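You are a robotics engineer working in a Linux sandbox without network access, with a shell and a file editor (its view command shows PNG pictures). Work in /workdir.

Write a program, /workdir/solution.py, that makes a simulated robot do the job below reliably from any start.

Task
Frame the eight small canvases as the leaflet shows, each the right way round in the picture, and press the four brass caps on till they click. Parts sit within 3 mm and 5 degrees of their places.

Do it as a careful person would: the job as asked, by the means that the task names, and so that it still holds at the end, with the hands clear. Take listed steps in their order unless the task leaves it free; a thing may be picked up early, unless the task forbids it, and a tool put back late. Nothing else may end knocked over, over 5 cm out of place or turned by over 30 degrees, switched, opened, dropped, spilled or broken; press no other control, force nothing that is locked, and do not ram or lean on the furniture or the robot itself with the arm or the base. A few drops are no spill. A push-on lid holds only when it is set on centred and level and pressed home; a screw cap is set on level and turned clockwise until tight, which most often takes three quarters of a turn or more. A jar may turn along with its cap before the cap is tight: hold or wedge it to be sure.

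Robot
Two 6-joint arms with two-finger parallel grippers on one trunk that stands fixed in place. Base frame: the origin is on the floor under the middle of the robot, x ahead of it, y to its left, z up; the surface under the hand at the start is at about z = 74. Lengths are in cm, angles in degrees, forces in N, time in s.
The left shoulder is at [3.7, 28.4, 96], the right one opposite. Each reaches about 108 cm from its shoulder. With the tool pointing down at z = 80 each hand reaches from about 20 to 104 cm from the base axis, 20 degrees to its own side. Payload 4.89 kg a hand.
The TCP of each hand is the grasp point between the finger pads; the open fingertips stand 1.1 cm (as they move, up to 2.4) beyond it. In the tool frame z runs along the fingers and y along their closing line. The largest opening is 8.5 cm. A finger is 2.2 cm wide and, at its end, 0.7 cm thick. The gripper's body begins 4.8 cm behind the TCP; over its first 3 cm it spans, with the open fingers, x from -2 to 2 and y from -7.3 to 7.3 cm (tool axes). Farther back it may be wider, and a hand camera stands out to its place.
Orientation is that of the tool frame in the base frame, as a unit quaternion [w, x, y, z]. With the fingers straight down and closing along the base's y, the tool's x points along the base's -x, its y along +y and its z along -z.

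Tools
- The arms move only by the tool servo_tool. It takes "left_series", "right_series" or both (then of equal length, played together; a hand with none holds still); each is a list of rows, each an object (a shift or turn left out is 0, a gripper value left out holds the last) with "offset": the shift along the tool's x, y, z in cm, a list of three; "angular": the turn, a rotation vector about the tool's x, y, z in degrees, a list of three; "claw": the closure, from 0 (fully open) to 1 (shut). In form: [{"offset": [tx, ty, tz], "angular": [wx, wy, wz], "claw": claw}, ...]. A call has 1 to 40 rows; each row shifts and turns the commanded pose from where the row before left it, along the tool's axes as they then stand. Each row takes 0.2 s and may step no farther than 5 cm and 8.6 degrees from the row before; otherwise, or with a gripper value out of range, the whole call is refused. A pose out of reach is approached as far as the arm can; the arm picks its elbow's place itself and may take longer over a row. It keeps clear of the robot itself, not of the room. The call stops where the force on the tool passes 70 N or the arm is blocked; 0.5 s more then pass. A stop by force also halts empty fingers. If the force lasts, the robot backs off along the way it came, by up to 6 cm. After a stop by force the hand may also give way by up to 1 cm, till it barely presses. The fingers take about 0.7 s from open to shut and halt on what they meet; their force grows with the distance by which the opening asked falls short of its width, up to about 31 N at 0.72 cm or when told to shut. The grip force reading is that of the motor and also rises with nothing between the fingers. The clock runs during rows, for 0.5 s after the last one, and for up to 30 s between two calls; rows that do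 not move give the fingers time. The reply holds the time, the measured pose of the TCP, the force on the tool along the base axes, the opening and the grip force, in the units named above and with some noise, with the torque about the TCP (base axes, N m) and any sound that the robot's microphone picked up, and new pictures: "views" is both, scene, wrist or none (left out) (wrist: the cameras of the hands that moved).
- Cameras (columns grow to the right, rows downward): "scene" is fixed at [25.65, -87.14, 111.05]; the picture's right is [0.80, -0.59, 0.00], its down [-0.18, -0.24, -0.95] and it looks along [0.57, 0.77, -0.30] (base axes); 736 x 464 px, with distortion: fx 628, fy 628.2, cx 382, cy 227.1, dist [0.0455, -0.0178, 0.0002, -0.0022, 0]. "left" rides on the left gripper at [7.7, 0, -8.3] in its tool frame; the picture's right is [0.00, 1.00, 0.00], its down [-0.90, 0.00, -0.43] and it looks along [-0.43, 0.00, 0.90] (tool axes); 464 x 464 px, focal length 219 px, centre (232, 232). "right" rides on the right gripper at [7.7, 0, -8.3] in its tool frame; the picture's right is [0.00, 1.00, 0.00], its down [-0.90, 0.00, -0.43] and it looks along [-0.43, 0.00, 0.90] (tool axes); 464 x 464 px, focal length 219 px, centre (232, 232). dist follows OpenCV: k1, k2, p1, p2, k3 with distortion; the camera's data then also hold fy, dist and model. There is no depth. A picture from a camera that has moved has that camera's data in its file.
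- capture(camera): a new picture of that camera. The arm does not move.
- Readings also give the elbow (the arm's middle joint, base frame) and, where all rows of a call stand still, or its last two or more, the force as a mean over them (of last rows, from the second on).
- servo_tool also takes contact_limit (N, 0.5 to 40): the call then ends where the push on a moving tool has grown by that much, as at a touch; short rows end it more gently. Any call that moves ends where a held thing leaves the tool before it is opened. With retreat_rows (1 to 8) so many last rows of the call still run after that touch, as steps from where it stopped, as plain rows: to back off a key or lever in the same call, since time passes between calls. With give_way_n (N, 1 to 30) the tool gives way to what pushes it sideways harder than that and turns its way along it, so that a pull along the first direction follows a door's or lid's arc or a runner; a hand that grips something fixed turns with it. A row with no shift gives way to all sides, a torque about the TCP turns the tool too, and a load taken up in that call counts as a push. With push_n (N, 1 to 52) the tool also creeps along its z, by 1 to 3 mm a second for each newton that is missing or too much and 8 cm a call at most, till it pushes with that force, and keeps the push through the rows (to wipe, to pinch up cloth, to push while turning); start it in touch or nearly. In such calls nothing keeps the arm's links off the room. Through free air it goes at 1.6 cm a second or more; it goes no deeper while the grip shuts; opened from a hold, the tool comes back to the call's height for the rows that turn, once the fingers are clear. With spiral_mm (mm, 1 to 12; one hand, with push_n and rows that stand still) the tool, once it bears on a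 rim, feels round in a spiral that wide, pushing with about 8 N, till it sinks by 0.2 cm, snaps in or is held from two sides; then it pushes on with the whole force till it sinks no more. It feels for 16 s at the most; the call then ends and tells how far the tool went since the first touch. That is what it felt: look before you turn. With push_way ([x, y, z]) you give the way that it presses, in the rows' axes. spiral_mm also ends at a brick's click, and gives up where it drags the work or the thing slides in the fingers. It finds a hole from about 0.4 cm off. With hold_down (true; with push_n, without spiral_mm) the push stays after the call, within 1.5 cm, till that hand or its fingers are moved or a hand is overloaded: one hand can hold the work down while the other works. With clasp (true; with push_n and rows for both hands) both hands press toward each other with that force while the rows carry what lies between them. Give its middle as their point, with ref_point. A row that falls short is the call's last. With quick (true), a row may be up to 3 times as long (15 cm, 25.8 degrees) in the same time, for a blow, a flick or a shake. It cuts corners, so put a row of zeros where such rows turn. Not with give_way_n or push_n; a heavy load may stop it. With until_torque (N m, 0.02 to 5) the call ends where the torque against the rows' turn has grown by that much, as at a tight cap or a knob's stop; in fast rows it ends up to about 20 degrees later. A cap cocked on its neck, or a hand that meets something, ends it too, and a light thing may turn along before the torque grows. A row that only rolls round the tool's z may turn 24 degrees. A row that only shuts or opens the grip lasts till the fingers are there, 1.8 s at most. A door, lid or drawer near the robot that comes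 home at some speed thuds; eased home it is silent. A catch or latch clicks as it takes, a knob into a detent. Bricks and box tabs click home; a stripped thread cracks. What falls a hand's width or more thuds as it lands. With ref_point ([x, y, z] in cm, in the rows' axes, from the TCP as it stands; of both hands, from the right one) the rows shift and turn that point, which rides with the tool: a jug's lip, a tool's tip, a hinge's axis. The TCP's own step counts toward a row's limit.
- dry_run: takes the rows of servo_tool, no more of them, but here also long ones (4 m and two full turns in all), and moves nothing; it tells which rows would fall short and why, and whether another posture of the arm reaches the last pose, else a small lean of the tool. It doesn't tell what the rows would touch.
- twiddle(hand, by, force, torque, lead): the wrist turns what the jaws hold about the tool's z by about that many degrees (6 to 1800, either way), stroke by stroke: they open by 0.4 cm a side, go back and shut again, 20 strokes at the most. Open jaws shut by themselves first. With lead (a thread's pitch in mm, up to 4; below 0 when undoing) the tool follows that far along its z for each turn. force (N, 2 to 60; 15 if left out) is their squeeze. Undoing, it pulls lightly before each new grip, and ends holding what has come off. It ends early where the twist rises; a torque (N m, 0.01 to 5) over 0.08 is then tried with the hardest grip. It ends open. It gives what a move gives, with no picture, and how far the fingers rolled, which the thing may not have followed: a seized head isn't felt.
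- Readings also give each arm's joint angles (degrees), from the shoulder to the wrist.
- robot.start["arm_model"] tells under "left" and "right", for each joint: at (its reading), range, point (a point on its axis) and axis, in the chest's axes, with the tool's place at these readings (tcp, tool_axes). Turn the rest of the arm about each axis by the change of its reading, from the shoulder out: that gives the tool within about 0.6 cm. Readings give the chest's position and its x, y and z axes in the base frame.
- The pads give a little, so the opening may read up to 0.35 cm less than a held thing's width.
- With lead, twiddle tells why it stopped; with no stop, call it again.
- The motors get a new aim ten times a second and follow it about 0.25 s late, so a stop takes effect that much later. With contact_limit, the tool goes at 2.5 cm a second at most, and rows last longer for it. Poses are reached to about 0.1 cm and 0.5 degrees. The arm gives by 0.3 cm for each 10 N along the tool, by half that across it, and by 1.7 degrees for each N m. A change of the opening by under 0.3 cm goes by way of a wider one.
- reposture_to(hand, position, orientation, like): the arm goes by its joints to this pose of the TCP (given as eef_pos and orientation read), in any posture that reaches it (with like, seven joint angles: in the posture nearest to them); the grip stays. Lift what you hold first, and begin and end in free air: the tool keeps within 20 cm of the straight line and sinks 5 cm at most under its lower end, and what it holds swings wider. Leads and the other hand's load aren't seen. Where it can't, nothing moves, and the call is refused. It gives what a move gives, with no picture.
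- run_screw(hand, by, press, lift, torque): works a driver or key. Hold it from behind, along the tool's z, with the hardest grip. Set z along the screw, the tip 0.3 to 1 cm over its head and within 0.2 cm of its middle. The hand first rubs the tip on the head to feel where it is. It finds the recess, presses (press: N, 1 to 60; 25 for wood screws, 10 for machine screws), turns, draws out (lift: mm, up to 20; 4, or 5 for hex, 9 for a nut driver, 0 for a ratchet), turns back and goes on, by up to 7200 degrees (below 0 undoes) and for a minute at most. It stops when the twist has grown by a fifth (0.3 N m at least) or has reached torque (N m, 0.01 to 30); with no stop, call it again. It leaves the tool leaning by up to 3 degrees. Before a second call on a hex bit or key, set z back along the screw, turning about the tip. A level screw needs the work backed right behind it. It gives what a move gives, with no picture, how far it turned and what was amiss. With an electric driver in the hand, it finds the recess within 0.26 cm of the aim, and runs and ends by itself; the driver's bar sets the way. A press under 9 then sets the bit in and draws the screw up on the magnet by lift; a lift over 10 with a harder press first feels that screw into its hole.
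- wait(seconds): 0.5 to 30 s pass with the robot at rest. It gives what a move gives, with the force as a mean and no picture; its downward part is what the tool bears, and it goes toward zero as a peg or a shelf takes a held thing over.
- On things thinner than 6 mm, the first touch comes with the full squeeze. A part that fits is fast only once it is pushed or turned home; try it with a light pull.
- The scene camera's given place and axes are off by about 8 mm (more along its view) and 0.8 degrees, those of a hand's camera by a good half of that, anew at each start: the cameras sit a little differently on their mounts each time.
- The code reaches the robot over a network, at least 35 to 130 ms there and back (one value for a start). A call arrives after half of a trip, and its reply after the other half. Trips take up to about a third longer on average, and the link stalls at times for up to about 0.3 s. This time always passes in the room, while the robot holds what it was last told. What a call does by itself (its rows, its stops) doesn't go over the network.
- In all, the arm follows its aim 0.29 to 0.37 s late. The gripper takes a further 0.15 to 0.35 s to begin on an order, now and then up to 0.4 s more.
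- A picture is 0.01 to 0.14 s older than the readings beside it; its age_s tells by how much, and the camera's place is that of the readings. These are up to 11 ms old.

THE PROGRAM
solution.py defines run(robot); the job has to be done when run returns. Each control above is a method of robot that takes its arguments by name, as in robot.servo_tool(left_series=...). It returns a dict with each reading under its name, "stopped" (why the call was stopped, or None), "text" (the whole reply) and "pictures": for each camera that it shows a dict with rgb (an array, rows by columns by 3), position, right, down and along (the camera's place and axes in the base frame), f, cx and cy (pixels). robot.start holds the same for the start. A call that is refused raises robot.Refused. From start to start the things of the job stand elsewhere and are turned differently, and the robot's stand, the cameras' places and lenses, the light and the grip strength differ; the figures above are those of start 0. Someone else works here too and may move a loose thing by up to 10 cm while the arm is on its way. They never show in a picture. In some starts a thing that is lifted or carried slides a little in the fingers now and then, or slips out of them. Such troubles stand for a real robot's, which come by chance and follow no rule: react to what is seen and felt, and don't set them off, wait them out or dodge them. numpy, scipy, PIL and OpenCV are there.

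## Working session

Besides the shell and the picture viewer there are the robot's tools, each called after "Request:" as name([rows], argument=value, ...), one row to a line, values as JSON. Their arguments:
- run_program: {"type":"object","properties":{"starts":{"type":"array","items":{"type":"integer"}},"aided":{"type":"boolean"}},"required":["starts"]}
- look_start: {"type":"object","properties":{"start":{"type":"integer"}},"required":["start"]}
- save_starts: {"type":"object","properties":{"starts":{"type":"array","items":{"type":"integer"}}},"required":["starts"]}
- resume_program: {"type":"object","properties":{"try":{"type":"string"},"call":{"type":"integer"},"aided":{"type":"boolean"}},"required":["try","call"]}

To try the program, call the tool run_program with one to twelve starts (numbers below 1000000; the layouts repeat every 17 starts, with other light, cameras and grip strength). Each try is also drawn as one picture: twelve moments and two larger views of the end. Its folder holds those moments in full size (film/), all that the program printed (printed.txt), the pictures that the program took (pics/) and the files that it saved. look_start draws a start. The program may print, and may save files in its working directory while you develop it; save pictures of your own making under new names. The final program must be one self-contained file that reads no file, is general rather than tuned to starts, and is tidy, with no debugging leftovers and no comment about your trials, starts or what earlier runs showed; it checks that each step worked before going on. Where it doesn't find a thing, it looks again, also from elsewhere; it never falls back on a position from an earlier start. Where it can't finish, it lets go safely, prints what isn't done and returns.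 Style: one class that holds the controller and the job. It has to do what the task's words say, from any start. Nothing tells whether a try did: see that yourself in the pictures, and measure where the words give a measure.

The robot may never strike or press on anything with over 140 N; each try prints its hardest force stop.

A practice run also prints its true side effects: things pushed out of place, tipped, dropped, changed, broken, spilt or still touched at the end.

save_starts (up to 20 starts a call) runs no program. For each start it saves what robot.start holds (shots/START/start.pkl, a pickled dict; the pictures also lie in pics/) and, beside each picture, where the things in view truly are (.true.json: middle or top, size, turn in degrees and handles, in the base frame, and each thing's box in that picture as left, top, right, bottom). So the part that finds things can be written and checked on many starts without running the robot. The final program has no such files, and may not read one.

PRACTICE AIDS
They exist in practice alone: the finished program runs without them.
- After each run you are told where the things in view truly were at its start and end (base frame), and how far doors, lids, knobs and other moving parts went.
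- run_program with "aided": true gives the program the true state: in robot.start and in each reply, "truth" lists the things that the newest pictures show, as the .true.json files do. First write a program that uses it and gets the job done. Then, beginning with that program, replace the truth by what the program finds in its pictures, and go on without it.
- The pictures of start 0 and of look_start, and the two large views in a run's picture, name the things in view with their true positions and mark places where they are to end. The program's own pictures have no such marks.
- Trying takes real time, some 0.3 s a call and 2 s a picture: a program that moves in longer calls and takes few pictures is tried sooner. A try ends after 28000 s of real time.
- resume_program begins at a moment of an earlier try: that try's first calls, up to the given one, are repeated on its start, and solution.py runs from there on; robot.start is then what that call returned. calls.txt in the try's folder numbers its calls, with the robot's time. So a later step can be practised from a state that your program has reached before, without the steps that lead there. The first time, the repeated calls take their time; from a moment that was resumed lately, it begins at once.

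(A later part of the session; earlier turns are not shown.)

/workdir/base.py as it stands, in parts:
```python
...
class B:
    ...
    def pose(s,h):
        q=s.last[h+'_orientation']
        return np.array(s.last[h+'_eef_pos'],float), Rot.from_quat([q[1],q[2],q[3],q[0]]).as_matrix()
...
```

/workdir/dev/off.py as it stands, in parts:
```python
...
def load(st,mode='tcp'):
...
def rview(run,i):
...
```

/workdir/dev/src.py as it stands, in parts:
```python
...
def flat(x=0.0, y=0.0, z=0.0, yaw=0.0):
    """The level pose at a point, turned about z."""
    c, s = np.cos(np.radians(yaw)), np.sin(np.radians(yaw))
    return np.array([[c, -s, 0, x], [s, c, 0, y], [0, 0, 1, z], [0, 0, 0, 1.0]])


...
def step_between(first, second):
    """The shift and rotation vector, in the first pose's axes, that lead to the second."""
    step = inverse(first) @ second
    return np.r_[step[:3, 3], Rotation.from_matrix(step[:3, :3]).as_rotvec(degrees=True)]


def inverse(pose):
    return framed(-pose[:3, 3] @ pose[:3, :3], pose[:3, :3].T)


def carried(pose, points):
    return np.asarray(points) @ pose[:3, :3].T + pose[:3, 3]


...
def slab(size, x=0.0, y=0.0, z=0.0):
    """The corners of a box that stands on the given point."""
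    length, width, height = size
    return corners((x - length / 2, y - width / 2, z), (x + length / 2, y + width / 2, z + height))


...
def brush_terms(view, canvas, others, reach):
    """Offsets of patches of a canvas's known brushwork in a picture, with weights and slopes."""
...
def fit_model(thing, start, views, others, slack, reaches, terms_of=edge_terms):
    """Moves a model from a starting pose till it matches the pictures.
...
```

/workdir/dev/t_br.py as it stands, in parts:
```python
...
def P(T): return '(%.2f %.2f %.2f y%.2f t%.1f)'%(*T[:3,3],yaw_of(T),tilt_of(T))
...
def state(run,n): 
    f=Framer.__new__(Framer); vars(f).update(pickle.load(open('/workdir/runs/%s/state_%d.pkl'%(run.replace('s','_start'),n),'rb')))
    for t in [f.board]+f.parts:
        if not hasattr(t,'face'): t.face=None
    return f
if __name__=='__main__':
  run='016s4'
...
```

View /workdir/v/a.png

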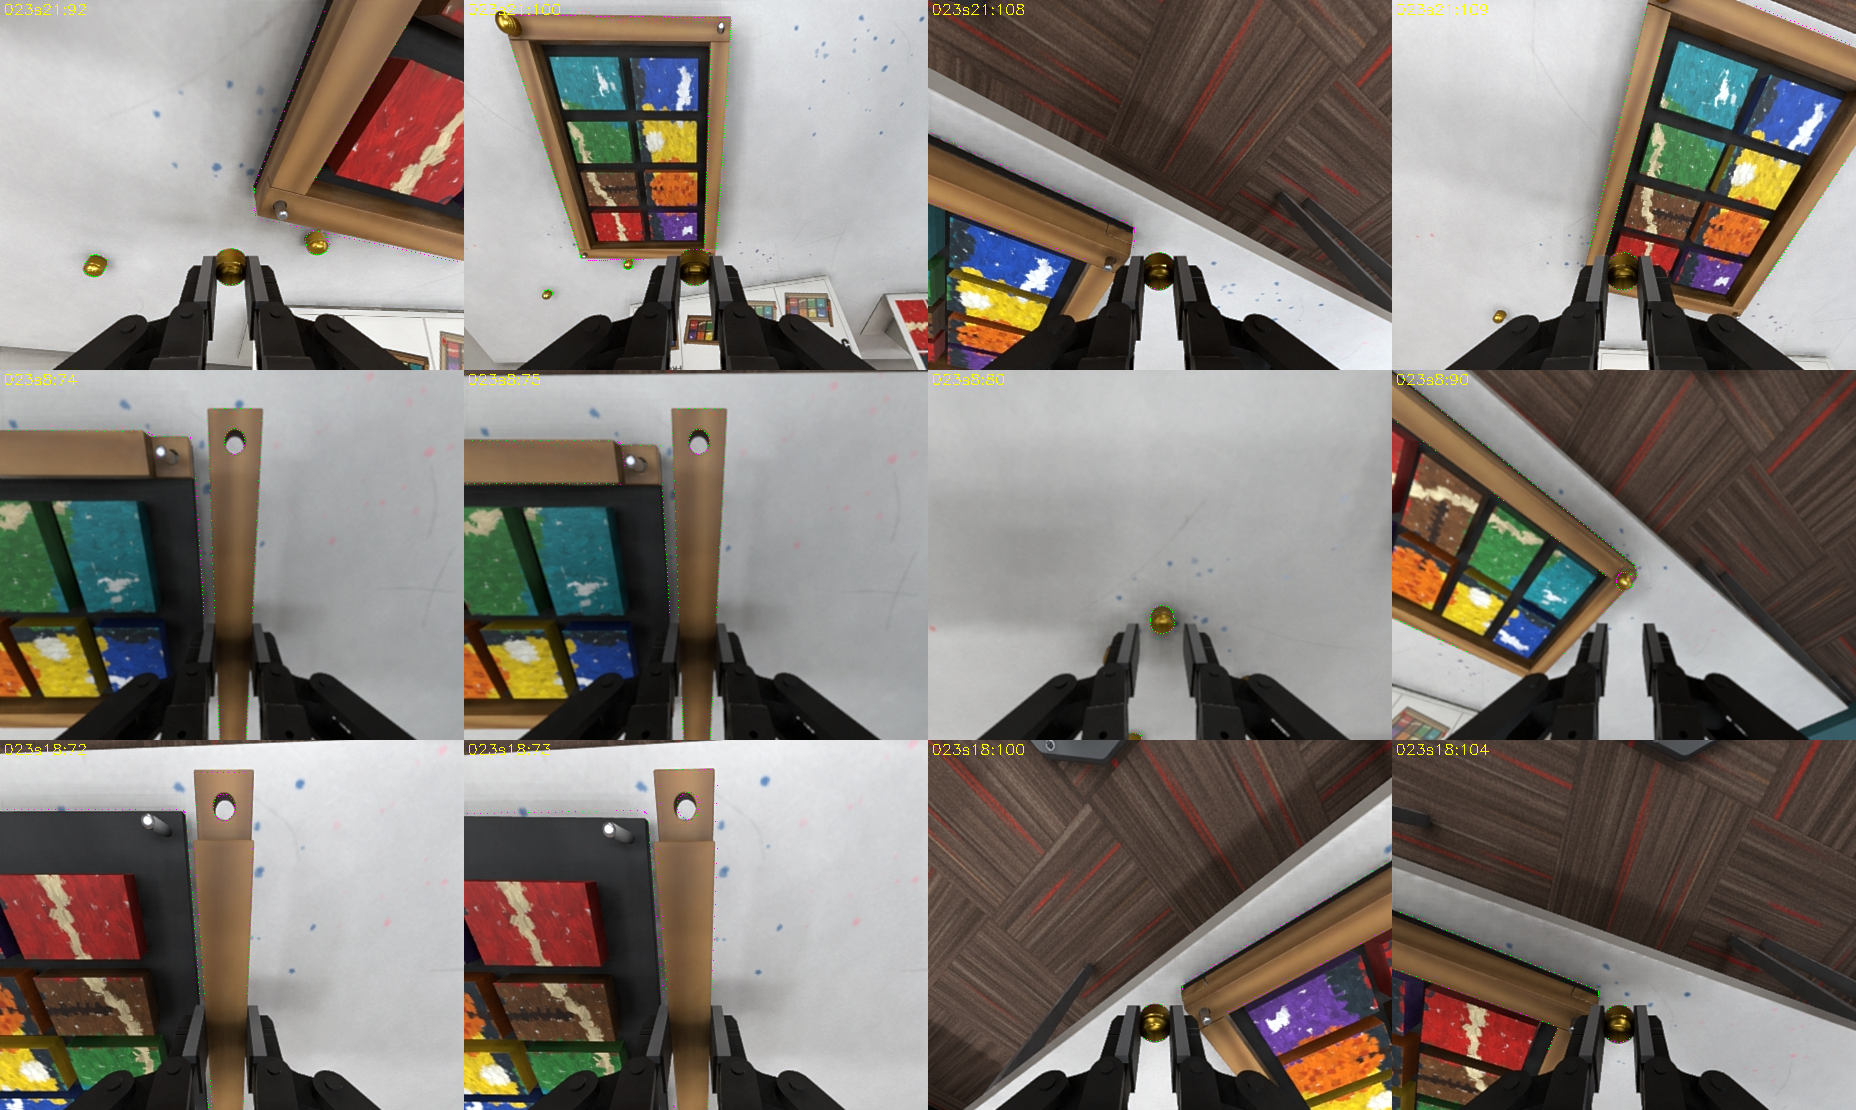

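```bash
cd /workdir/dev; cat > t_x.py <<'E'
from t_br import *
def laststate(run):
    ns=sorted(int(p.split('_')[-1][:-4]) for p in glob.glob('/workdir/runs/%s/state_*.pkl'%run.replace('s','_start')))
    return state(run,ns[-1])
def bterms(view,board,others,reach):
    out=[(np.zeros(0),np.zeros(0),np.zeros((0,12)))]
    for c in board.canv:
        c.pose=board.pose@c.place
        o,w,s=brush_terms(view,c,others,reach)
        # slopes to board frame
        if len(o):
            R=c.place[:3,:3]; t=c.place[:3,3]
            f=s[:,:3]@R.T; m=s[:,3:6]@R.T+np.radians(np.cross(t,f))
            s=np.c_[f,m,s[:,6:]]
        out.append((o,w,s))
    return [np.concatenate(x) for x in zip(*out)]
if __name__=='__main__':
  for run in sys.argv[1:]:
    f=laststate(run); faces={p.name:p.face for p in f.parts[:8]}
    print(run,[ (p.name[:2],step_between(flat(*SLOTS[COLOURS.index(p.name)],1.06),p.place)[[0,1,5]].round(2).tolist()) for p in f.parts[:8]],[P(p.place) for p in f.parts[8:12]])
    for fn in sorted(glob.glob('/workdir/runs/%s/views/*.pkl'%run.replace('s','_start')))[40:]:
        i=int(fn[-7:-4]); v=rview(run,i); b=v.objs[0]
        b.canv=[o for o in v.all if o.kind=='canvas' and o.place is not None]
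        if len(b.canv)<8: continue
        for c in b.canv: c.face=faces[c.name]
        t=time.time(); fb=fit_model(b,b.pose,[v],[],20*STEADY,(12,6,3,2),bterms); t=time.time()-t
        if fb.seen<20: continue
        fe=fit_model(b,fb.pose,[v],v.objs[1:],2*STEADY,(5,4,3,2,2))
        tr=[t for t in v.truth or [] if 'board' in t['name']]
        print(i,v.hand[0],sum(o.place is not None for o in v.all),'brush %.2f n%d'%(fb.support,fb.seen),P(fb.pose),'edge %.2f n%d'%(fe.support,fe.seen),step_between(fb.pose,fe.pose)[[0,1,5]].round(2),tr and tr[0]['centre'][:2],'%.2fs'%t)
E
python t_x.py 023s21 023s8 | cut -c1-330
```

```text
023s21 [('pu', [0.03, 0.04, -0.27]), ('or', [-0.06, -0.04, 0.04]), ('ye', [0.05, 0.02, -0.02]), ('bl', [-0.01, -0.08, -0.2]), ('re', [-0.04, -0.04, -0.16]), ('br', [0.04, -0.01, 0.13]), ('gr', [0.04, 0.01, 0.36]), ('te', [0.04, -0.03, -0.07])] ['(-0.05 -10.61 1.06 y0.08 t0.0)', '(-0.06 10.59 1.06 y-0.05 t0.0)', '(-14.53 0.03 1.0
63 r 8 brush 1.00 n182 (79.42 2.62 74.00 y1.56 t0.0) edge 1.00 n57 [-0.04  0.   -0.18] [79.4, 2.5] 0.50s
65 r 8 brush 0.93 n198 (79.45 2.61 74.00 y1.63 t0.0) edge 1.00 n62 [-0.03 -0.05 -0.22] [79.4, 2.5] 0.46s
66 r 8 brush 0.95 n464 (79.42 2.57 74.00 y1.04 t0.0) edge 1.00 n89 [-0.05 -0.01  0.19] [79.4, 2.5] 0.94s
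67 r 9 brush 1.00 n76 (79.53 2.63 74.00 y0.73 t0.0) edge 0.94 n90 [-0.06  0.02  0.26] [79.4, 2.5] 0.27s
69 r 9 brush 1.00 n192 (79.45 2.59 74.00 y1.56 t0.0) edge 1.00 n59 [-0.03 -0.03 -0.15] [79.4, 2.5] 0.48s
70 r 9 brush 0.87 n470 (79.41 2.54 74.00 y1.12 t0.0) edge 1.00 n67 [-0.04  0.02  0.23] [79.4, 2.5] 1.09s
73 r 10 brush 0.85 n168 (79.40 2.59 74.00 y1.62 t0.0) edge 0.87 n60 [-0.   -0.   -0.15] [79.4, 2.5] 0.45s
74 r 10 brush 0.97 n484 (79.39 2.53 74.00 y1.36 t0.0) edge 0.97 n39 [0.   0.01 0.  ] [79.4, 2.5] 0.99s
75 r 11 brush 0.81 n718 (79.42 2.56 74.00 y1.38 t0.0) edge 1.00 n89 [-0.07  0.05  0.06] [79.4, 2.5] 1.34s
76 r 11 brush 0.52 n452 (79.44 2.50 74.00 y1.46 t0.0) edge 1.00 n21 [ 0.    0.11 -0.11] [79.4, 2.5] 0.94s
77 r 11 brush 0.87 n720 (79.69 -12.71 74.00 y-0.53 t0.0) edge 1.00 n156 [-0.04 -0.02 -0.1 ] [79.7, -12.8] 1.46s
78 r 11 brush 0.80 n718 (79.71 -12.72 74.00 y-0.57 t0.0) edge 0.92 n135 [-0.02 -0.03 -0.13] [79.7, -12.8] 1.52s
79 r 11 brush 0.74 n456 (79.68 -12.72 74.00 y-0.47 t0.0) edge 1.00 n21 [ 0.    0.05 -0.09] [79.7, -12.8] 0.99s
80 r 11 brush 0.89 n720 (79.00 -12.80 74.00 y-0.05 t0.0) edge 1.00 n98 [-0.09 -0.04 -0.14] [79.0, -12.9] 1.48s
81 r 11 brush 0.90 n394 (79.05 -12.74 74.00 y-0.22 t0.0) edge 0.43 n92 [0.03 0.03 0.05] [79.0, -12.9] 0.89s
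82 r 11 brush 0.86 n86 (79.09 -12.70 74.00 y-0.13 t0.0) edge 0.26 n55 [-0.    0.   -0.03] [79.0, -12.9] 0.31s
83 r 11 brush 0.64 n288 (79.01 -12.76 74.00 y0.11 t0.0) edge 1.00 n39 [ 0.   -0.03 -0.14] [79.0, -12.9] 0.65s
84 r 11 brush 0.63 n288 (78.99 -12.76 74.00 y0.10 t0.0) edge 1.00 n38 [ 0.   -0.02 -0.11] [79.0, -12.9] 0.69s
85 r 11 brush 0.79 n542 (78.91 -12.74 74.00 y-0.19 t0.0) edge 0.95 n41 [-0.   -0.   -0.04] [79.0, -12.9] 1.12s
86 r 12 brush 0.83 n52 (79.13 -12.68 74.00 y-0.04 t0.0) edge 0.99 n92 [-0.   -0.04 -0.04] [79.0, -12.9] 0.23s
89 r 12 brush 0.89 n206 (79.02 -12.84 74.00 y-0.57 t0.0) edge 0.93 n217 [0.14 0.06 0.38] [79.0, -12.9] 0.54s
92 r 13 brush 0.96 n54 (79.09 -12.75 74.00 y0.14 t0.0) edge 0.72 n81 [-0.11 -0.09 -0.26] [79.0, -12.9] 0.23s
93 r 13 brush 0.81 n644 (79.00 -12.76 74.00 y-0.18 t0.0) edge 0.94 n168 [ 0.03 -0.02 -0.06] [79.0, -12.9] 1.33s
94 r 13 brush 0.87 n582 (78.98 -12.82 74.00 y-0.19 t0.0) edge 1.00 n140 [-0.07 -0.02  0.08] [79.0, -12.9] 1.24s
95 r 13 brush 0.88 n626 (79.02 -12.81 74.00 y-0.20 t0.0) edge 0.98 n151 [-0.11 -0.04  0.03] [79.0, -12.9] 1.29s
96 r 13 brush 0.53 n30 (79.05 -12.69 74.00 y0.00 t0.0) edge 0.95 n94 [-0.03  0.05 -0.01] [79.0, -12.9] 0.17s
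97 r 13 brush 0.97 n438 (78.97 -12.68 74.00 y-0.25 t0.0) edge 0.90 n200 [-0.02 -0.01  0.17] [79.0, -12.9] 1.00s
98 r 13 brush 0.95 n720 (78.98 -12.75 74.00 y-0.13 t0.0) edge 0.97 n209 [ 0.05  0.02 -0.02] [79.0, -12.9] 1.42s
99 r 13 brush 0.97 n720 (78.96 -12.80 74.00 y-0.11 t0.0) edge 1.00 n209 [ 0.06 -0.02 -0.02] [79.0, -12.9] 1.46s
100 r 13 brush 0.95 n720 (78.99 -12.81 74.00 y-0.14 t0.0) edge 0.92 n282 [ 0.07 -0.03  0.03] [79.0, -12.9] 1.48s
101 r 13 brush 0.85 n502 (79.01 -12.78 74.00 y-0.24 t0.0) edge 0.72 n184 [ 0.04 -0.02  0.09] [79.0, -12.9] 1.14s
102 r 13 brush 0.78 n646 (79.01 -12.82 74.00 y-0.19 t0.0) edge 1.00 n160 [ 0.01 -0.02  0.02] [79.0, -12.9] 1.34s
103 r 13 brush 0.83 n712 (79.03 -12.79 74.00 y-0.15 t0.0) edge 0.64 n131 [ 0.04 -0.02  0.  ] [79.0, -12.9] 1.52s
104 r 13 brush 0.96 n50 (79.06 -12.76 74.00 y0.16 t0.0) edge 0.47 n70 [-0.11 -0.02 -0.24] [79.0, -12.9] 0.23s
105 r 13 brush 0.86 n320 (78.98 -12.82 74.00 y0.07 t0.0) edge 0.96 n98 [-0.05  0.02 -0.13] [79.0, -12.9] 0.73s
106 r 14 brush 0.98 n184 (79.01 -12.94 74.00 y0.70 t0.0) edge 0.60 n79 [-0.06  0.01 -0.58] [79.0, -12.9] 0.49s
107 r 14 brush 0.92 n72 (79.08 -12.85 74.00 y0.21 t0.0) edge 1.00 n51 [-0.09 -0.05 -0.32] [79.0, -12.9] 0.23s
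108 r 14 brush 1.00 n90 (79.13 -12.70 74.00 y0.05 t0.0) edge 0.91 n66 [-0.   -0.05  0.06] [79.0, -12.9] 0.30s
109 r 14 brush 0.83 n650 (78.97 -12.77 74.00 y-0.23 t0.0) edge 1.00 n166 [ 0.05 -0.03  0.06] [79.0, -12.9] 1.35s
110 r 14 brush 0.86 n588 (78.98 -12.82 74.00 y-0.18 t0.0) edge 1.00 n128 [-0.05 -0.02 -0.01] [79.0, -12.9] 1.21s
111 r 14 brush 0.88 n630 (79.01 -12.85 74.00 y-0.25 t0.0) edge 0.99 n148 [-0.11 -0.04  0.03] [79.0, -12.9] 1.30s
112 r 14 brush 0.03 n116 (77.55 -12.76 74.00 y-1.34 t0.0) edge 0.19 n70 [ 0.05  0.01 -0.1 ] [79.0, -12.9] 0.33s
113 r 14 brush 0.02 n558 (77.02 -13.14 74.00 y-0.59 t0.0) edge 0.20 n85 [-0.01  0.08 -0.21] [79.0, -12.9] 1.07s
114 r 14 brush 0.02 n272 (76.12 -13.37 74.00 y0.06 t0.0) edge 0.28 n73 [ 0.2   0.01 -0.12] [79.0, -12.9] 0.62s
117 r 14 brush 0.00 n26 (76.26 -12.49 74.00 y1.16 t0.0) edge 0.00 n49 [ 0. -0. -0.] [79.0, -12.9] 0.17s
118 r 14 brush 0.02 n216 (76.91 -12.80 74.00 y0.55 t0.0) edge 1.00 n84 [ 0.02 -0.05 -0.48] [79.0, -12.9] 0.54s
119 r 14 brush 0.02 n204 (76.86 -12.82 74.00 y0.64 t0.0) edge 0.98 n79 [ 0.06 -0.03 -0.5 ] [79.0, -12.9] 0.53s
120 r 14 brush 0.02 n204 (76.87 -12.81 74.00 y0.64 t0.0) edge 0.95 n80 [ 0.05 -0.03 -0.51] [79.0, -12.9] 0.49s
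121 r 14 brush 0.03 n462 (77.25 -13.23 74.00 y-0.07 t0.0) edge 0.29 n138 [-0.    0.35 -0.25] [79.0, -12.9] 1.04s
122 r 14 brush 0.01 n432 (77.02 -13.14 74.00 y-1.14 t0.0) edge 0.44 n79 [-0.02  0.16  0.13] [79.0, -12.9] 0.87s
123 r 14 brush 0.10 n56 (77.02 -12.49 74.00 y-0.99 t0.0) edge 0.37 n83 [-0.   -0.4   0.89] [79.0, -12.9] 0.21s
127 l 14 brush 0.04 n392 (77.01 -12.61 74.00 y-0.98 t0.0) edge 0.45 n176 [-0.05 -0.23  0.19] [79.0, -12.9] 0.87s
128 l 14 brush 0.01 n716 (77.10 -12.80 74.00 y-0.38 t0.0) edge 0.88 n153 [-0.14 -0.1   0.27] [79.0, -12.9] 1.48s
129 r 14 brush 0.04 n26 (77.21 -13.42 74.00 y-1.24 t0.0) edge 0.29 n97 [-0.    0.04  0.03] [79.0, -12.9] 0.17s
130 r 14 brush 0.05 n414 (77.25 -13.12 74.00 y-0.12 t0.0) edge 0.28 n187 [-0.02  0.36  0.01] [79.0, -12.9] 0.88s
131 r 14 brush 0.02 n720 (77.19 -13.16 74.00 y0.22 t0.0) edge 0.72 n160 [-0.13  0.29  0.21] [79.0, -12.9] 1.46s
132 r 14 brush 0.02 n720 (77.25 -13.08 74.00 y0.95 t0.0) edge 0.40 n193 [-0.06  0.25 -0.76] [79.0, -12.9] 1.51s
133 r 14 brush 0.02 n720 (77.10 -13.06 74.00 y1.21 t0.0) edge 0.73 n249 [-0.07  0.21 -0.95] [79.0, -12.9] 1.45s
134 r 14 brush 0.06 n206 (77.31 -13.15 74.00 y0.09 t0.0) edge 0.21 n92 [ 0.    0.3  -0.37] [79.0, -12.9] 0.55s
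135 r 14 brush 0.03 n572 (77.27 -13.08 74.00 y0.61 t0.0) edge 0.26 n173 [-0.    0.19 -0.62] [79.0, -12.9] 1.21s
136 r 14 brush 0.02 n526 (77.23 -13.19 74.00 y-0.01 t0.0) edge 0.29 n147 [-0.01  0.34 -0.26] [79.0, -12.9] 1.12s
137 r 14 brush 0.08 n50 (77.52 -12.81 74.00 y0.22 t0.0) edge 0.27 n84 [ 0.    0.02 -0.04] [79.0, -12.9] 0.23s
138 r 14 brush 0.01 n74 (76.99 -12.81 74.00 y-0.57 t0.0) edge 0.38 n78 [-0.06 -0.05  0.2 ] [79.0, -12.9] 0.28s
139 r 14 brush 0.02 n244 (77.03 -12.85 74.00 y-0.69 t0.0) edge 0.95 n87 [-0.09  0.02  0.37] [79.0, -12.9] 0.59s
140 r 14 brush 0.03 n640 (77.27 -13.16 74.00 y0.30 t0.0) edge 0.51 n186 [-0.12  0.36 -0.3 ] [79.0, -12.9] 1.31s
141 r 14 brush 0.02 n588 (77.24 -13.25 74.00 y0.00 t0.0) edge 0.81 n134 [-0.18  0.37 -0.1 ] [79.0, -12.9] 1.23s
142 r 14 brush 0.01 n388 (77.09 -13.10 74.00 y-0.85 t0.0) edge 0.81 n116 [-0.05  0.18  0.35] [79.0, -12.9] 0.87s
143 r 14 brush 0.01 n718 (76.94 -12.67 74.00 y0.08 t0.0) edge 0.96 n54 [-0.   -0.12 -0.11] [79.0, -12.9] 1.44s
144 r 14 brush 0.01 n452 (76.89 -13.18 74.00 y-0.88 t0.0) edge 0.00 n19 [ 0.  0. -0.] [79.0, -12.9] 0.89s
145 r 14 brush 0.01 n720 (76.95 -12.68 74.00 y0.22 t0.0) edge 1.00 n71 [-0.04 -0.12 -0.2 ] [79.0, -12.9] 1.51s
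146 r 14 brush 0.00 n718 (77.01 -12.69 74.00 y0.33 t0.0) edge 0.95 n56 [-0.04 -0.06 -0.06] [79.0, -12.9] 1.46s
147 r 14 brush 0.00 n452 (76.85 -12.68 74.00 y0.59 t0.0) edge 1.00 n21 [-0.   -0.02 -0.04] [79.0, -12.9] 0.95s
148 r 14 brush 0.01 n720 (76.93 -12.70 74.00 y0.16 t0.0) edge 1.00 n70 [-0.   -0.09 -0.18] [79.0, -12.9] 1.46s
149 r 14 brush 0.01 n718 (76.93 -12.67 74.00 y0.02 t0.0) edge 0.93 n55 [ 0.   -0.13 -0.13] [79.0, -12.9] 1.49s
150 r 14 brush 0.01 n446 (76.85 -13.25 74.00 y-0.29 t0.0) edge 0.00 n20 [ 0.  0. -0.] [79.0, -12.9] 1.00s
151 r 14 brush 0.01 n720 (76.93 -12.67 74.00 y0.09 t0.0) edge 0.98 n71 [-0.01 -0.12 -0.14] [79.0, -12.9] 1.44s
152 r 14 brush 0.02 n288 (77.01 -12.90 74.00 y-0.27 t0.0) edge 0.97 n97 [-0.07  0.06  0.11] [79.0, -12.9] 0.68s
153 r 14 brush 0.00 n68 (76.86 -12.83 74.00 y-0.22 t0.0) edge 0.91 n64 [ 0.12 -0.01  0.06] [79.0, -12.9] 0.26s
154 r 14 brush 0.03 n58 (76.80 -12.64 74.00 y0.38 t0.0) edge 0.97 n36 [ 0.1  -0.19 -0.62] [79.0, -12.9] 0.20s
155 r 14 brush 0.02 n170 (77.08 -12.90 74.00 y-0.29 t0.0) edge 0.90 n83 [-0.12  0.08  0.13] [79.0, -12.9] 0.45s
156 r 14 brush 0.02 n168 (77.09 -12.91 74.00 y-0.22 t0.0) edge 0.91 n83 [-0.13  0.07  0.06] [79.0, -12.9] 0.45s
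157 r 14 brush 0.03 n224 (77.69 -12.85 74.00 y-0.34 t0.0) edge 0.33 n87 [0.   0.05 0.2 ] [79.0, -12.9] 0.56s
158 r 14 brush 0.02 n574 (77.26 -13.10 74.00 y0.56 t0.0) edge 0.28 n171 [-0.01  0.22 -0.55] [79.0, -12.9] 1.25s
159 r 14 brush 0.02 n512 (77.26 -13.25 74.00 y-0.02 t0.0) edge 0.21 n206 [-0.01  0.4  -0.2 ] [79.0, -12.9] 1.17s
162 l 14 brush 1.00 n24 (78.99 -12.93 74.00 y-0.18 t0.0) edge 0.92 n86 [-0.02 -0.1  -0.03] [79.0, -12.9] 0.16s
163 l 14 brush 0.80 n434 (79.02 -12.84 74.00 y-0.33 t0.0) edge 0.74 n203 [-0.01 -0.14  0.21] [79.0, -12.9] 0.90s
164 l 14 brush 0.97 n720 (79.02 -12.90 74.00 y-0.06 t0.0) edge 0.93 n219 [ 0.04 -0.03 -0.01] [79.0, -12.9] 1.53s
165 r 14 brush 0.53 n30 (79.08 -12.69 74.00 y-0.12 t0.0) edge 0.97 n99 [-0.06  0.05 -0.04] [79.0, -12.9] 0.19s
166 r 14 brush 0.96 n434 (78.99 -12.67 74.00 y-0.28 t0.0) edge 0.92 n203 [-0.04 -0.01  0.17] [79.0, -12.9] 0.97s
167 r 14 brush 0.95 n720 (78.96 -12.74 74.00 y-0.17 t0.0) edge 0.92 n195 [ 0.05  0.03 -0.03] [79.0, -12.9] 1.49s
168 r 14 brush 0.97 n720 (78.99 -12.81 74.00 y-0.13 t0.0) edge 0.96 n261 [ 0.06 -0.01 -0.01] [79.0, -12.9] 1.44s
169 r 14 brush 0.98 n720 (79.00 -12.80 74.00 y-0.08 t0.0) edge 0.95 n313 [ 0.06 -0.   -0.02] [79.0, -12.9] 1.43s
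170 r 14 brush 0.98 n426 (78.98 -12.84 74.00 y-0.19 t0.0) edge 0.84 n168 [ 0.14  0.03 -0.08] [79.0, -12.9] 0.95s
171 r 14 brush 0.71 n402 (79.04 -12.82 74.00 y-0.11 t0.0) edge 0.98 n153 [ 0.06 -0.03 -0.03] [79.0, -12.9] 0.90s
172 r 14 brush 1.00 n24 (79.11 -12.67 74.00 y0.24 t0.0) edge 0.43 n88 [-0.06 -0.16  0.05] [79.0, -12.9] 0.18s
173 l 14 brush 0.84 n128 (79.05 -12.90 74.00 y-0.49 t0.0) edge 1.00 n212 [0.03 0.06 0.22] [79.0, -12.9] 0.39s
175 l 14 brush 0.65 n26 (79.06 -12.86 74.00 y-0.73 t0.0) edge 0.99 n78 [ 0.03 -0.    0.24] [79.0, -12.9] 0.17s
176 l 14 brush 0.98 n318 (79.04 -12.82 74.00 y-0.39 t0.0) edge 1.00 n263 [-0.01 -0.03  0.26] [79.0, -12.9] 0.70s
177 l 15 brush 0.91 n452 (79.02 -12.89 74.00 y-0.38 t0.0) edge 1.00 n118 [-0.07  0.02  0.22] [79.0, -12.9] 0.96s
178 l 15 brush 0.93 n250 (79.08 -12.93 74.00 y0.05 t0.0) edge 0.98 n111 [-0.11 -0.02 -0.12] [79.0, -12.9] 0.57s
179 l 15 brush 0.94 n134 (78.99 -13.02 74.00 y0.36 t0.0) edge 0.73 n120 [-0.04  0.01 -0.28] [79.0, -12.9] 0.38s
183 l 15 brush 0.79 n418 (79.01 -12.84 74.00 y-0.29 t0.0) edge 0.61 n198 [-0.06 -0.13  0.23] [79.0, -12.9] 0.82s
184 l 15 brush 0.98 n718 (79.00 -12.83 74.00 y-0.12 t0.0) edge 0.93 n208 [ 0.05 -0.05  0.13] [79.0, -12.9] 1.48s
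185 r 15 brush 0.53 n30 (79.02 -12.71 74.00 y0.20 t0.0) edge 0.96 n99 [-0.03  0.07 -0.06] [79.0, -12.9] 0.19s
186 r 15 brush 0.97 n426 (78.97 -12.70 74.00 y-0.25 t0.0) edge 0.92 n203 [-0.03 -0.01  0.18] [79.0, -12.9] 0.94s
187 r 15 brush 0.96 n720 (78.96 -12.77 74.00 y-0.13 t0.0) edge 0.97 n191 [ 0.05  0.03 -0.03] [79.0, -12.9] 1.44s
188 r 15 brush 0.97 n720 (78.98 -12.78 74.00 y-0.07 t0.0) edge 0.93 n245 [ 0.05 -0.01 -0.06] [79.0, -12.9] 1.46s
189 r 15 brush 0.96 n720 (78.97 -12.81 74.00 y-0.11 t0.0) edge 0.95 n294 [ 0.07 -0.01  0.03] [79.0, -12.9] 1.53s
190 r 15 brush 0.74 n346 (79.03 -12.86 74.00 y0.25 t0.0) edge 1.00 n106 [-0.07  0.01 -0.36] [79.0, -12.9] 0.75s
191 r 15 brush 0.98 n108 (79.03 -12.99 74.00 y0.70 t0.0) edge 0.90 n75 [-0.04  0.07 -0.24] [79.0, -12.9] 0.39s
192 r 15 brush 1.00 n70 (78.96 -12.88 74.00 y-0.05 t0.0) edge 1.00 n51 [-0.02 -0.03  0.02] [79.0, -12.9] 0.27s
193 r 15 brush 0.84 n308 (79.11 -12.87 74.00 y-0.09 t0.0) edge 0.98 n116 [-0.14 -0.   -0.07] [79.0, -12.9] 0.72s
194 r 15 brush 0.64 n168 (79.06 -12.87 74.00 y-0.56 t0.0) edge 1.00 n85 [-0.11 -0.    0.12] [79.0, -12.9] 0.46s
195 r 15 brush 0.63 n352 (78.97 -12.86 74.00 y0.17 t0.0) edge 1.00 n108 [-0.03  0.03 -0.29] [79.0, -12.9] 0.67s
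196 r 15 brush 1.00 n116 (79.03 -13.01 74.00 y0.79 t0.0) edge 0.84 n77 [-0.03  0.07 -0.23] [79.0, -12.9] 0.36s
197 r 15 brush 1.00 n70 (78.97 -12.88 74.00 y-0.06 t0.0) edge 1.00 n51 [-0.01 -0.03  0.04] [79.0, -12.9] 0.27s
198 r 15 brush 0.79 n302 (79.11 -12.86 74.00 y-0.07 t0.0) edge 1.00 n120 [-0.14 -0.   -0.1 ] [79.0, -12.9] 0.74s
199 r 15 brush 0.62 n356 (78.97 -12.87 74.00 y0.13 t0.0) edge 1.00 n105 [-0.03  0.02 -0.27] [79.0, -12.9] 0.81s
200 r 15 brush 1.00 n118 (79.04 -13.00 74.00 y0.80 t0.0) edge 0.85 n76 [-0.03  0.07 -0.22] [79.0, -12.9] 0.34s
201 r 15 brush 0.98 n74 (78.97 -12.84 74.00 y-0.08 t0.0) edge 1.00 n52 [-0.01 -0.03  0.03] [79.0, -12.9] 0.28s
202 r 15 brush 0.82 n302 (79.13 -12.86 74.00 y-0.10 t0.0) edge 1.00 n118 [-0.13 -0.   -0.07] [79.0, -12.9] 0.72s
203 r 15 brush 0.60 n356 (78.98 -12.85 74.00 y0.14 t0.0) edge 1.00 n106 [-0.02  0.01 -0.28] [79.0, -12.9] 0.71s
204 r 15 brush 0.98 n114 (79.03 -13.00 74.00 y0.75 t0.0) edge 0.87 n75 [-0.03  0.06 -0.22] [79.0, -12.9] 0.34s
205 r 15 brush 1.00 n70 (78.97 -12.90 74.00 y-0.02 t0.0) edge 1.00 n51 [-0.02 -0.02  0.01] [79.0, -12.9] 0.25s
206 r 15 brush 0.79 n304 (79.09 -12.85 74.00 y-0.12 t0.0) edge 0.98 n116 [-0.14 -0.01 -0.12] [79.0, -12.9] 0.72s
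207 r 15 brush 0.63 n352 (78.98 -12.88 74.00 y0.17 t0.0) edge 1.00 n107 [-0.04  0.03 -0.28] [79.0, -12.9] 0.79s
208 r 15 brush 0.98 n116 (79.03 -13.01 74.00 y0.72 t0.0) edge 0.88 n76 [-0.03  0.07 -0.23] [79.0, -12.9] 0.33s
209 r 15 brush 1.00 n70 (78.98 -12.91 74.00 y-0.03 t0.0) edge 0.92 n51 [-0.01 -0.03  0.02] [79.0, -12.9] 0.27s
210 r 15 brush 0.63 n354 (78.97 -12.88 74.00 y0.14 t0.0) edge 1.00 n108 [-0.03  0.02 -0.28] [79.0, -12.9] 0.78s
211 r 15 brush 0.98 n108 (79.01 -13.00 74.00 y0.71 t0.0) edge 0.88 n75 [-0.03  0.06 -0.24] [79.0, -12.9] 0.33s
212 r 15 brush 1.00 n70 (78.98 -12.90 74.00 y-0.04 t0.0) edge 0.84 n51 [-0.01 -0.02  0.02] [79.0, -12.9] 0.26s
213 r 15 brush 0.77 n314 (79.07 -12.84 74.00 y-0.08 t0.0) edge 1.00 n121 [-0.14 -0.01 -0.04] [79.0, -12.9] 0.75s
214 r 15 brush 0.59 n354 (78.98 -12.86 74.00 y0.12 t0.0) edge 1.00 n107 [-0.02  0.01 -0.26] [79.0, -12.9] 0.84s
215 r 15 brush 1.00 n116 (79.03 -13.03 74.00 y0.82 t0.0) edge 0.83 n75 [-0.03  0.06 -0.19] [79.0, -12.9] 0.36s
216 r 15 brush 1.00 n70 (78.98 -12.90 74.00 y-0.08 t0.0) edge 1.00 n51 [-0.01 -0.03  0.03] [79.0, -12.9] 0.26s
217 r 15 brush 0.82 n310 (79.09 -12.85 74.00 y-0.08 t0.0) edge 1.00 n115 [-0.15 -0.01 -0.12] [79.0, -12.9] 0.71s
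218 r 15 brush 0.74 n186 (79.09 -12.87 74.00 y-0.46 t0.0) edge 0.97 n82 [-0.09  0.01  0.07] [79.0, -12.9] 0.49s
219 r 15 brush 1.00 n66 (79.00 -12.94 74.00 y0.07 t0.0) edge 0.97 n66 [ 0.02  0.06 -0.03] [79.0, -12.9] 0.28s
220 r 15 brush 0.74 n292 (79.13 -12.85 74.00 y-0.07 t0.0) edge 1.00 n112 [-0.13 -0.   -0.08] [79.0, -12.9] 0.68s
023s8 [('pu', [-0.07, -0.09, 0.01]), ('or', [-0.08, -0.01, 0.07]), ('ye', [-0.02, -0.11, 0.27]), ('bl', [-0.06, 0.1, 0.0]), ('re', [0.02, -0.03, 0.09]), ('br', [-0.06, -0.05, -0.01]), ('gr', [-0.03, -0.02, 0.16]), ('te', [-0.05, -0.08, 0.13])] ['(-0.09 -10.55 1.06 y179.98 t0.0)', '(-0.09 10.61 1.06 y-179.96 t0.0)', '(14.51 -0.01
60 r 8 brush 0.95 n256 (76.30 -2.46 74.00 y-90.85 t0.0) edge 1.00 n83 [-0.09 -0.01  0.22] [76.3, -2.5] 0.62s
61 r 8 brush 0.83 n26 (76.41 -2.41 74.00 y-90.76 t0.0) edge 1.00 n52 [-0.05 -0.08  0.01] [76.3, -2.5] 0.18s
62 r 8 brush 0.98 n218 (76.37 -2.54 74.00 y-91.08 t0.0) edge 1.00 n59 [-0.02 -0.03  0.24] [76.3, -2.5] 0.56s
63 r 8 brush 0.97 n454 (76.34 -2.49 74.00 y-90.65 t0.0) edge 1.00 n90 [-0.02 -0.05  0.11] [76.3, -2.5] 0.95s
64 r 9 brush 0.93 n410 (76.36 -2.47 74.00 y-90.95 t0.0) edge 1.00 n89 [-0.02 -0.07  0.25] [76.3, -2.5] 0.85s
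65 r 9 brush 0.89 n124 (76.34 -2.46 74.00 y-90.88 t0.0) edge 1.00 n46 [-0.03 -0.01  0.2 ] [76.3, -2.5] 0.30s
66 r 9 brush 0.98 n216 (76.18 -2.53 74.00 y-89.82 t0.0) edge 1.00 n60 [ 0.    0.04 -0.23] [76.3, -2.5] 0.50s
67 r 9 brush 0.97 n452 (76.27 -2.48 74.00 y-90.30 t0.0) edge 1.00 n56 [-0.01  0.   -0.12] [76.3, -2.5] 0.96s
68 r 10 brush 1.00 n68 (76.37 -2.47 74.00 y-90.29 t0.0) edge 1.00 n59 [-0.13 -0.03 -0.15] [76.3, -2.5] 0.26s
70 r 10 brush 0.94 n184 (76.41 -2.50 74.00 y-91.06 t0.0) edge 1.00 n84 [-0.02 -0.06  0.24] [76.3, -2.5] 0.51s
71 r 10 brush 0.86 n552 (76.33 -2.54 74.00 y-90.61 t0.0) edge 0.99 n94 [ 0.   -0.03  0.04] [76.3, -2.5] 1.13s
74 r 11 brush 0.78 n182 (76.31 -2.55 74.00 y-90.69 t0.0) edge 0.85 n57 [-0.04 -0.04  0.14] [76.3, -2.5] 0.45s
75 r 11 brush 0.74 n194 (76.30 -2.55 74.00 y-90.69 t0.0) edge 0.85 n83 [-0.05 -0.05  0.14] [76.3, -2.5] 0.49s
76 r 11 brush 0.75 n204 (76.32 -2.56 74.00 y-90.69 t0.0) edge 0.83 n62 [-0.05 -0.05  0.19] [76.3, -2.5] 0.52s
77 r 11 brush 0.74 n190 (76.32 -2.58 74.00 y-90.68 t0.0) edge 0.90 n77 [-0.06 -0.05  0.19] [76.3, -2.5] 0.50s
78 r 11 brush 0.94 n550 (76.35 -2.61 74.00 y-90.35 t0.0) edge 1.00 n95 [-0.02 -0.07  0.  ] [76.3, -2.5] 1.08s
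82 r 12 brush 0.94 n702 (76.33 -2.53 74.00 y-90.51 t0.0) edge 1.00 n189 [-0.09 -0.04  0.01] [76.3, -2.5] 1.40s
83 r 12 brush 0.96 n680 (76.33 -2.56 74.00 y-90.52 t0.0) edge 0.98 n193 [-0.03 -0.    0.22] [76.3, -2.5] 1.32s
84 r 12 brush 0.96 n646 (76.35 -2.59 74.00 y-90.28 t0.0) edge 1.00 n134 [-0.05 -0.02 -0.01] [76.3, -2.5] 1.29s
86 r 12 brush 0.96 n156 (76.33 -2.59 74.00 y-90.21 t0.0) edge 0.64 n77 [ 0.01 -0.03 -0.15] [76.3, -2.6] 0.39s
89 r 13 brush 0.96 n102 (76.37 -2.62 74.00 y-90.72 t0.0) edge 0.97 n69 [-0.   -0.01  0.08] [76.3, -2.6] 0.32s
90 r 13 brush 0.86 n528 (76.34 -2.72 74.00 y-90.85 t0.0) edge 1.00 n109 [-0.04 -0.01  0.32] [76.3, -2.6] 1.04s
93 r 14 brush 1.00 n44 (76.37 -2.62 74.00 y-90.48 t0.0) edge 1.00 n61 [-0.06 -0.03 -0.12] [76.3, -2.6] 0.22s
94 r 14 brush 0.78 n244 (76.27 -2.69 74.00 y-90.09 t0.0) edge 1.00 n96 [-0.13  0.02 -0.36] [76.3, -2.6] 0.57s
97 r 15 brush 1.00 n26 (76.21 -2.54 74.00 y-90.87 t0.0) edge 1.00 n49 [0.02 0.06 0.13] [76.3, -2.6] 0.18s
98 r 15 brush 0.57 n214 (76.41 -2.70 74.00 y-90.03 t0.0) edge 0.98 n88 [-0.09 -0.1  -0.25] [76.3, -2.6] 0.55s
```

```bash
cd /workdir/dev; cat > t_g.py <<'E'
from t_br import *
def ends(part,pose):
    z=carried(pose,slab(part.size))[:,2]; return np.array([z.min(),z.max()])
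rows=[]
for d in sorted(glob.glob('/workdir/runs/02[23]_start*')+glob.glob('/workdir/runs/01[68]_start*')):
    run=d.split('/')[-1].replace('_start','s'); last=None
    for fn in sorted(glob.glob(d+'/views/*.pkl'))[50:]:
        i=int(fn[-7:-4]); raw=pickle.load(open(fn,'rb'))
        h=raw['held']
        first=bool(h) and last!=h[0]; last=h and h[0]
        if not(first and 8<=h[0]<12): continue
        v=rview(run,i); part=v.hp
        if part.roll: continue
        T=[t for t in v.truth or [] if t['name'].startswith(part.name.split()[0]) and np.hypot(*(np.array(t['centre'][:2])-part.pose[:2,3]))<1.5]
        if not T: continue
        rows.append((run,i,v,T[0]))
pickle.dump([(r,i,t) for r,i,v,t in rows],open('g_rows.pkl','wb'))
print(len(rows))
E
python t_g.py
cat > t_g2.py <<'E'
from t_br import *
def ends(part,pose):
    p=carried(pose,np.concatenate([s for s,_ in part.solids]))[:,2]; return np.array([p.min(),p.max()])
out=[]
for run,i,t in pickle.load(open('g_rows.pkl','rb')):
    v=rview(run,i); part=v.hp; seat=v.held[1]; start=part.pose; oth=[o for o in v.objs if o is not part]
    x,_,z=np.radians(carried(inverse(seat),(0,0,1.8)))
    firm=fit_model(part,start,[v],oth,GRIPPED['rail'],(12,8,4,3,2,2))
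    slid=fit_model(part,start,[v],oth,SLID['rail'],(20,14,10,6,4,2,2))
    piv=fit_model(part,start,[v],oth,np.vstack([np.diag(GRIPPED['rail']*(1,1,1,1,1,1)),4*np.array([-z,0,x,0,1,0])]),(12,8,4,3,2,2))
    tr=np.array(t['foot_top_z'])
    d=[step_between(start,f.pose) for f in (firm,slid,piv)]
    e=[ends(part,p)-tr for p in (start,firm.pose,slid.pose,piv.pose)]
    out.append((run,i,part.name[0],t['tilt'],e,d,[f.support for f in (firm,slid,piv)]))
pickle.dump(out,open('g_out.pkl','wb'))
for run,i,n,tl,e,d,s in out:
    if tl or abs(d[0][2])>.12 or abs(e[0]).max()>.2: print(run,i,n,'tilt',tl,'err',*[x.round(2) for x in e],'firm z %.2f slid x %.2f z %.2f t %.2f piv t %.2f'%(d[0][2],d[1][0],d[1][2],d[1][4],d[2][4]),np.round(s,2))
ok=[o for o in out if not o[3]]
print(len(ok),'err mean',np.mean([o[4] for o in ok],0).round(2).tolist(),'sd',np.std([o[4] for o in ok],0).round(2).tolist())
for n in 'ls':
  D=np.array([o[5] for o in ok if o[2]==n]); print(n,'mean',D.mean(0).round(2).tolist(),'\n  sd',D.std(0).round(2).tolist(), 'max piv t',abs(D[:,2,4]).max())
E
python t_g2.py
```

```text
90
016s2 91 s tilt 1 err [ 0.27 -0.02] [ 0.28 -0.01] [0.07 0.07] [0.07 0.07] firm z 0.01 slid x 0.03 z -0.06 t -0.79 piv t -0.78 [0.63 1.   1.  ]
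016s5 81 s tilt 1 err [ 0.04 -0.08] [ 0.07 -0.04] [ 0.1  -0.05] [ 0.11 -0.04] firm z 0.04 slid x -0.01 z 0.04 t -0.10 piv t -0.17 [1.   1.   0.95]
018s11 69 s tilt 0 err [-0.03 -0.12] [0.11 0.02] [0.06 0.02] [ 0.11 -0.04] firm z 0.14 slid x -0.02 z 0.12 t -0.53 piv t -0.22 [1. 1. 1.]
018s12 59 l tilt 1 err [ 0.04 -0.1 ] [ 0.1  -0.03] [-0.57  0.66] [0.13 0.08] firm z 0.07 slid x 0.01 z 0.12 t 2.81 piv t 0.27 [0.74 0.6  0.74]
018s12 63 l tilt 16 err [ 0.18 -0.28] [-0.1  -0.56] [-0.63 -0.56] [-0.47 -0.52] firm z -0.28 slid x 0.11 z -0.53 t 1.47 piv t -0.82 [0.3  0.25 0.3 ]
018s12 67 l tilt 0 err [ 0.05 -0.1 ] [0.18 0.03] [0.16 0.23] [0.12 0.32] firm z 0.13 slid x -0.03 z 0.23 t 0.43 piv t 0.69 [0.78 0.77 0.77]
018s4 88 s tilt 1 err [0.41 0.06] [ 0.35 -0.  ] [0.28 0.21] [0.24 0.02] firm z -0.06 slid x 0.06 z -0.01 t 0.78 piv t 0.36 [1. 1. 1.]
022s13 72 s tilt 0 err [-0.01 -0.04] [0.12 0.08] [0.07 0.16] [0.1  0.09] firm z 0.13 slid x -0.04 z 0.13 t -0.34 piv t -0.07 [0.94 0.96 0.94]
022s13 76 s tilt 0 err [ 0.03 -0.04] [0.15 0.08] [0.07 0.15] [0.08 0.12] firm z 0.12 slid x -0.02 z 0.11 t -0.40 piv t -0.30 [0.95 0.95 0.95]
022s15 64 l tilt 1 err [-0.03 -0.13] [ 0.02 -0.07] [ 0.09 -0.  ] [-0.04  0.19] firm z 0.06 slid x 0.06 z 0.12 t -0.00 piv t -0.65 [0.9  0.94 0.94]
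022s16 94 s tilt 0 err [ 0.03 -0.14] [0.17 0.01] [0.08 0.08] [0.11 0.03] firm z 0.14 slid x 0.04 z 0.13 t 0.46 piv t 0.25 [1. 1. 1.]
022s9 76 s tilt 0 err [-0.01 -0.14] [0.13 0.01] [0.07 0.09] [0.09 0.03] firm z 0.15 slid x -0.04 z 0.15 t -0.38 piv t -0.18 [1. 1. 1.]
023s16 75 l tilt 0 err [-0.   -0.05] [0.16 0.1 ] [-0.11  0.19] [0.01 0.14] firm z 0.16 slid x -0.02 z 0.08 t -0.70 piv t -0.35 [1. 1. 1.]
023s16 100 s tilt 0 err [ 0.06 -0.01] [0.19 0.13] [0.18 0.06] [0.18 0.06] firm z 0.13 slid x -0.01 z 0.09 t 0.36 piv t 0.36 [1. 1. 1.]
023s18 67 l tilt 1 err [-0.03 -0.04] [0.06 0.05] [-0.1   0.12] [0.13 0.04] firm z 0.09 slid x 0.04 z 0.05 t 0.45 piv t -0.15 [0.96 0.98 0.95]
023s18 72 l tilt 3 err [ 0.89 -0.49] [ 1.19 -0.19] [ 0.02 -0.01] [ 0.44 -0.2 ] firm z 0.30 slid x -0.03 z -0.15 t -2.70 piv t -1.47 [1. 1. 1.]
023s22 89 s tilt 1 err [ 0.03 -0.06] [ 0.09 -0.  ] [0.09 0.03] [0.09 0.01] firm z 0.06 slid x 0.05 z 0.08 t -0.09 piv t -0.04 [1. 1. 1.]
023s3 61 l tilt 0 err [-0.01 -0.1 ] [0.13 0.04] [-0.14  0.09] [0.15 0.04] firm z 0.14 slid x 0.02 z 0.04 t 0.63 piv t -0.04 [0.9  0.95 0.9 ]
023s8 66 l tilt 1 err [ 0.04 -0.13] [ 0.1  -0.06] [-0.01 -0.05] [-0.02 -0.05] firm z 0.07 slid x -0.01 z 0.02 t 0.25 piv t 0.27 [0.76 0.75 0.75]
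023s8 70 s tilt 1 err [ 0.03 -0.09] [ 0.03 -0.09] [-0.   -0.15] [ 0.01 -0.18] firm z 0.00 slid x 0.00 z -0.04 t 0.69 piv t 0.57 [0.85 0.89 0.89]
79 err mean [[0.01, -0.07], [0.07, -0.01], [-0.16, 0.21], [0.03, 0.07]] sd [[0.04, 0.04], [0.06, 0.06], [0.5, 0.43], [0.13, 0.14]]
l mean [[0.01, 0.0, 0.06, 0.0, 0.0, 0.03], [-0.02, 0.0, 0.06, 0.0, -0.34, 0.06], [0.01, 0.0, 0.12, 0.0, -0.07, 0.04]] 
  sd [[0.02, 0.02, 0.06, 0.0, 0.0, 0.18], [0.19, 0.02, 0.07, 0.0, 2.85, 0.34], [0.03, 0.02, 0.08, 0.0, 0.43, 0.17]] max piv t 1.1011025394797787
s mean [[0.0, 0.0, 0.07, -0.0, 0.0, 0.03], [0.01, -0.0, 0.08, -0.0, 0.06, 0.02], [0.0, -0.0, 0.04, -0.0, 0.01, 0.01]] 
  sd [[0.02, 0.01, 0.05, 0.0, 0.0, 0.13], [0.04, 0.01, 0.08, 0.0, 0.72, 0.12], [0.02, 0.02, 0.1, 0.0, 0.76, 0.12]] max piv t 2.119652093066862
```

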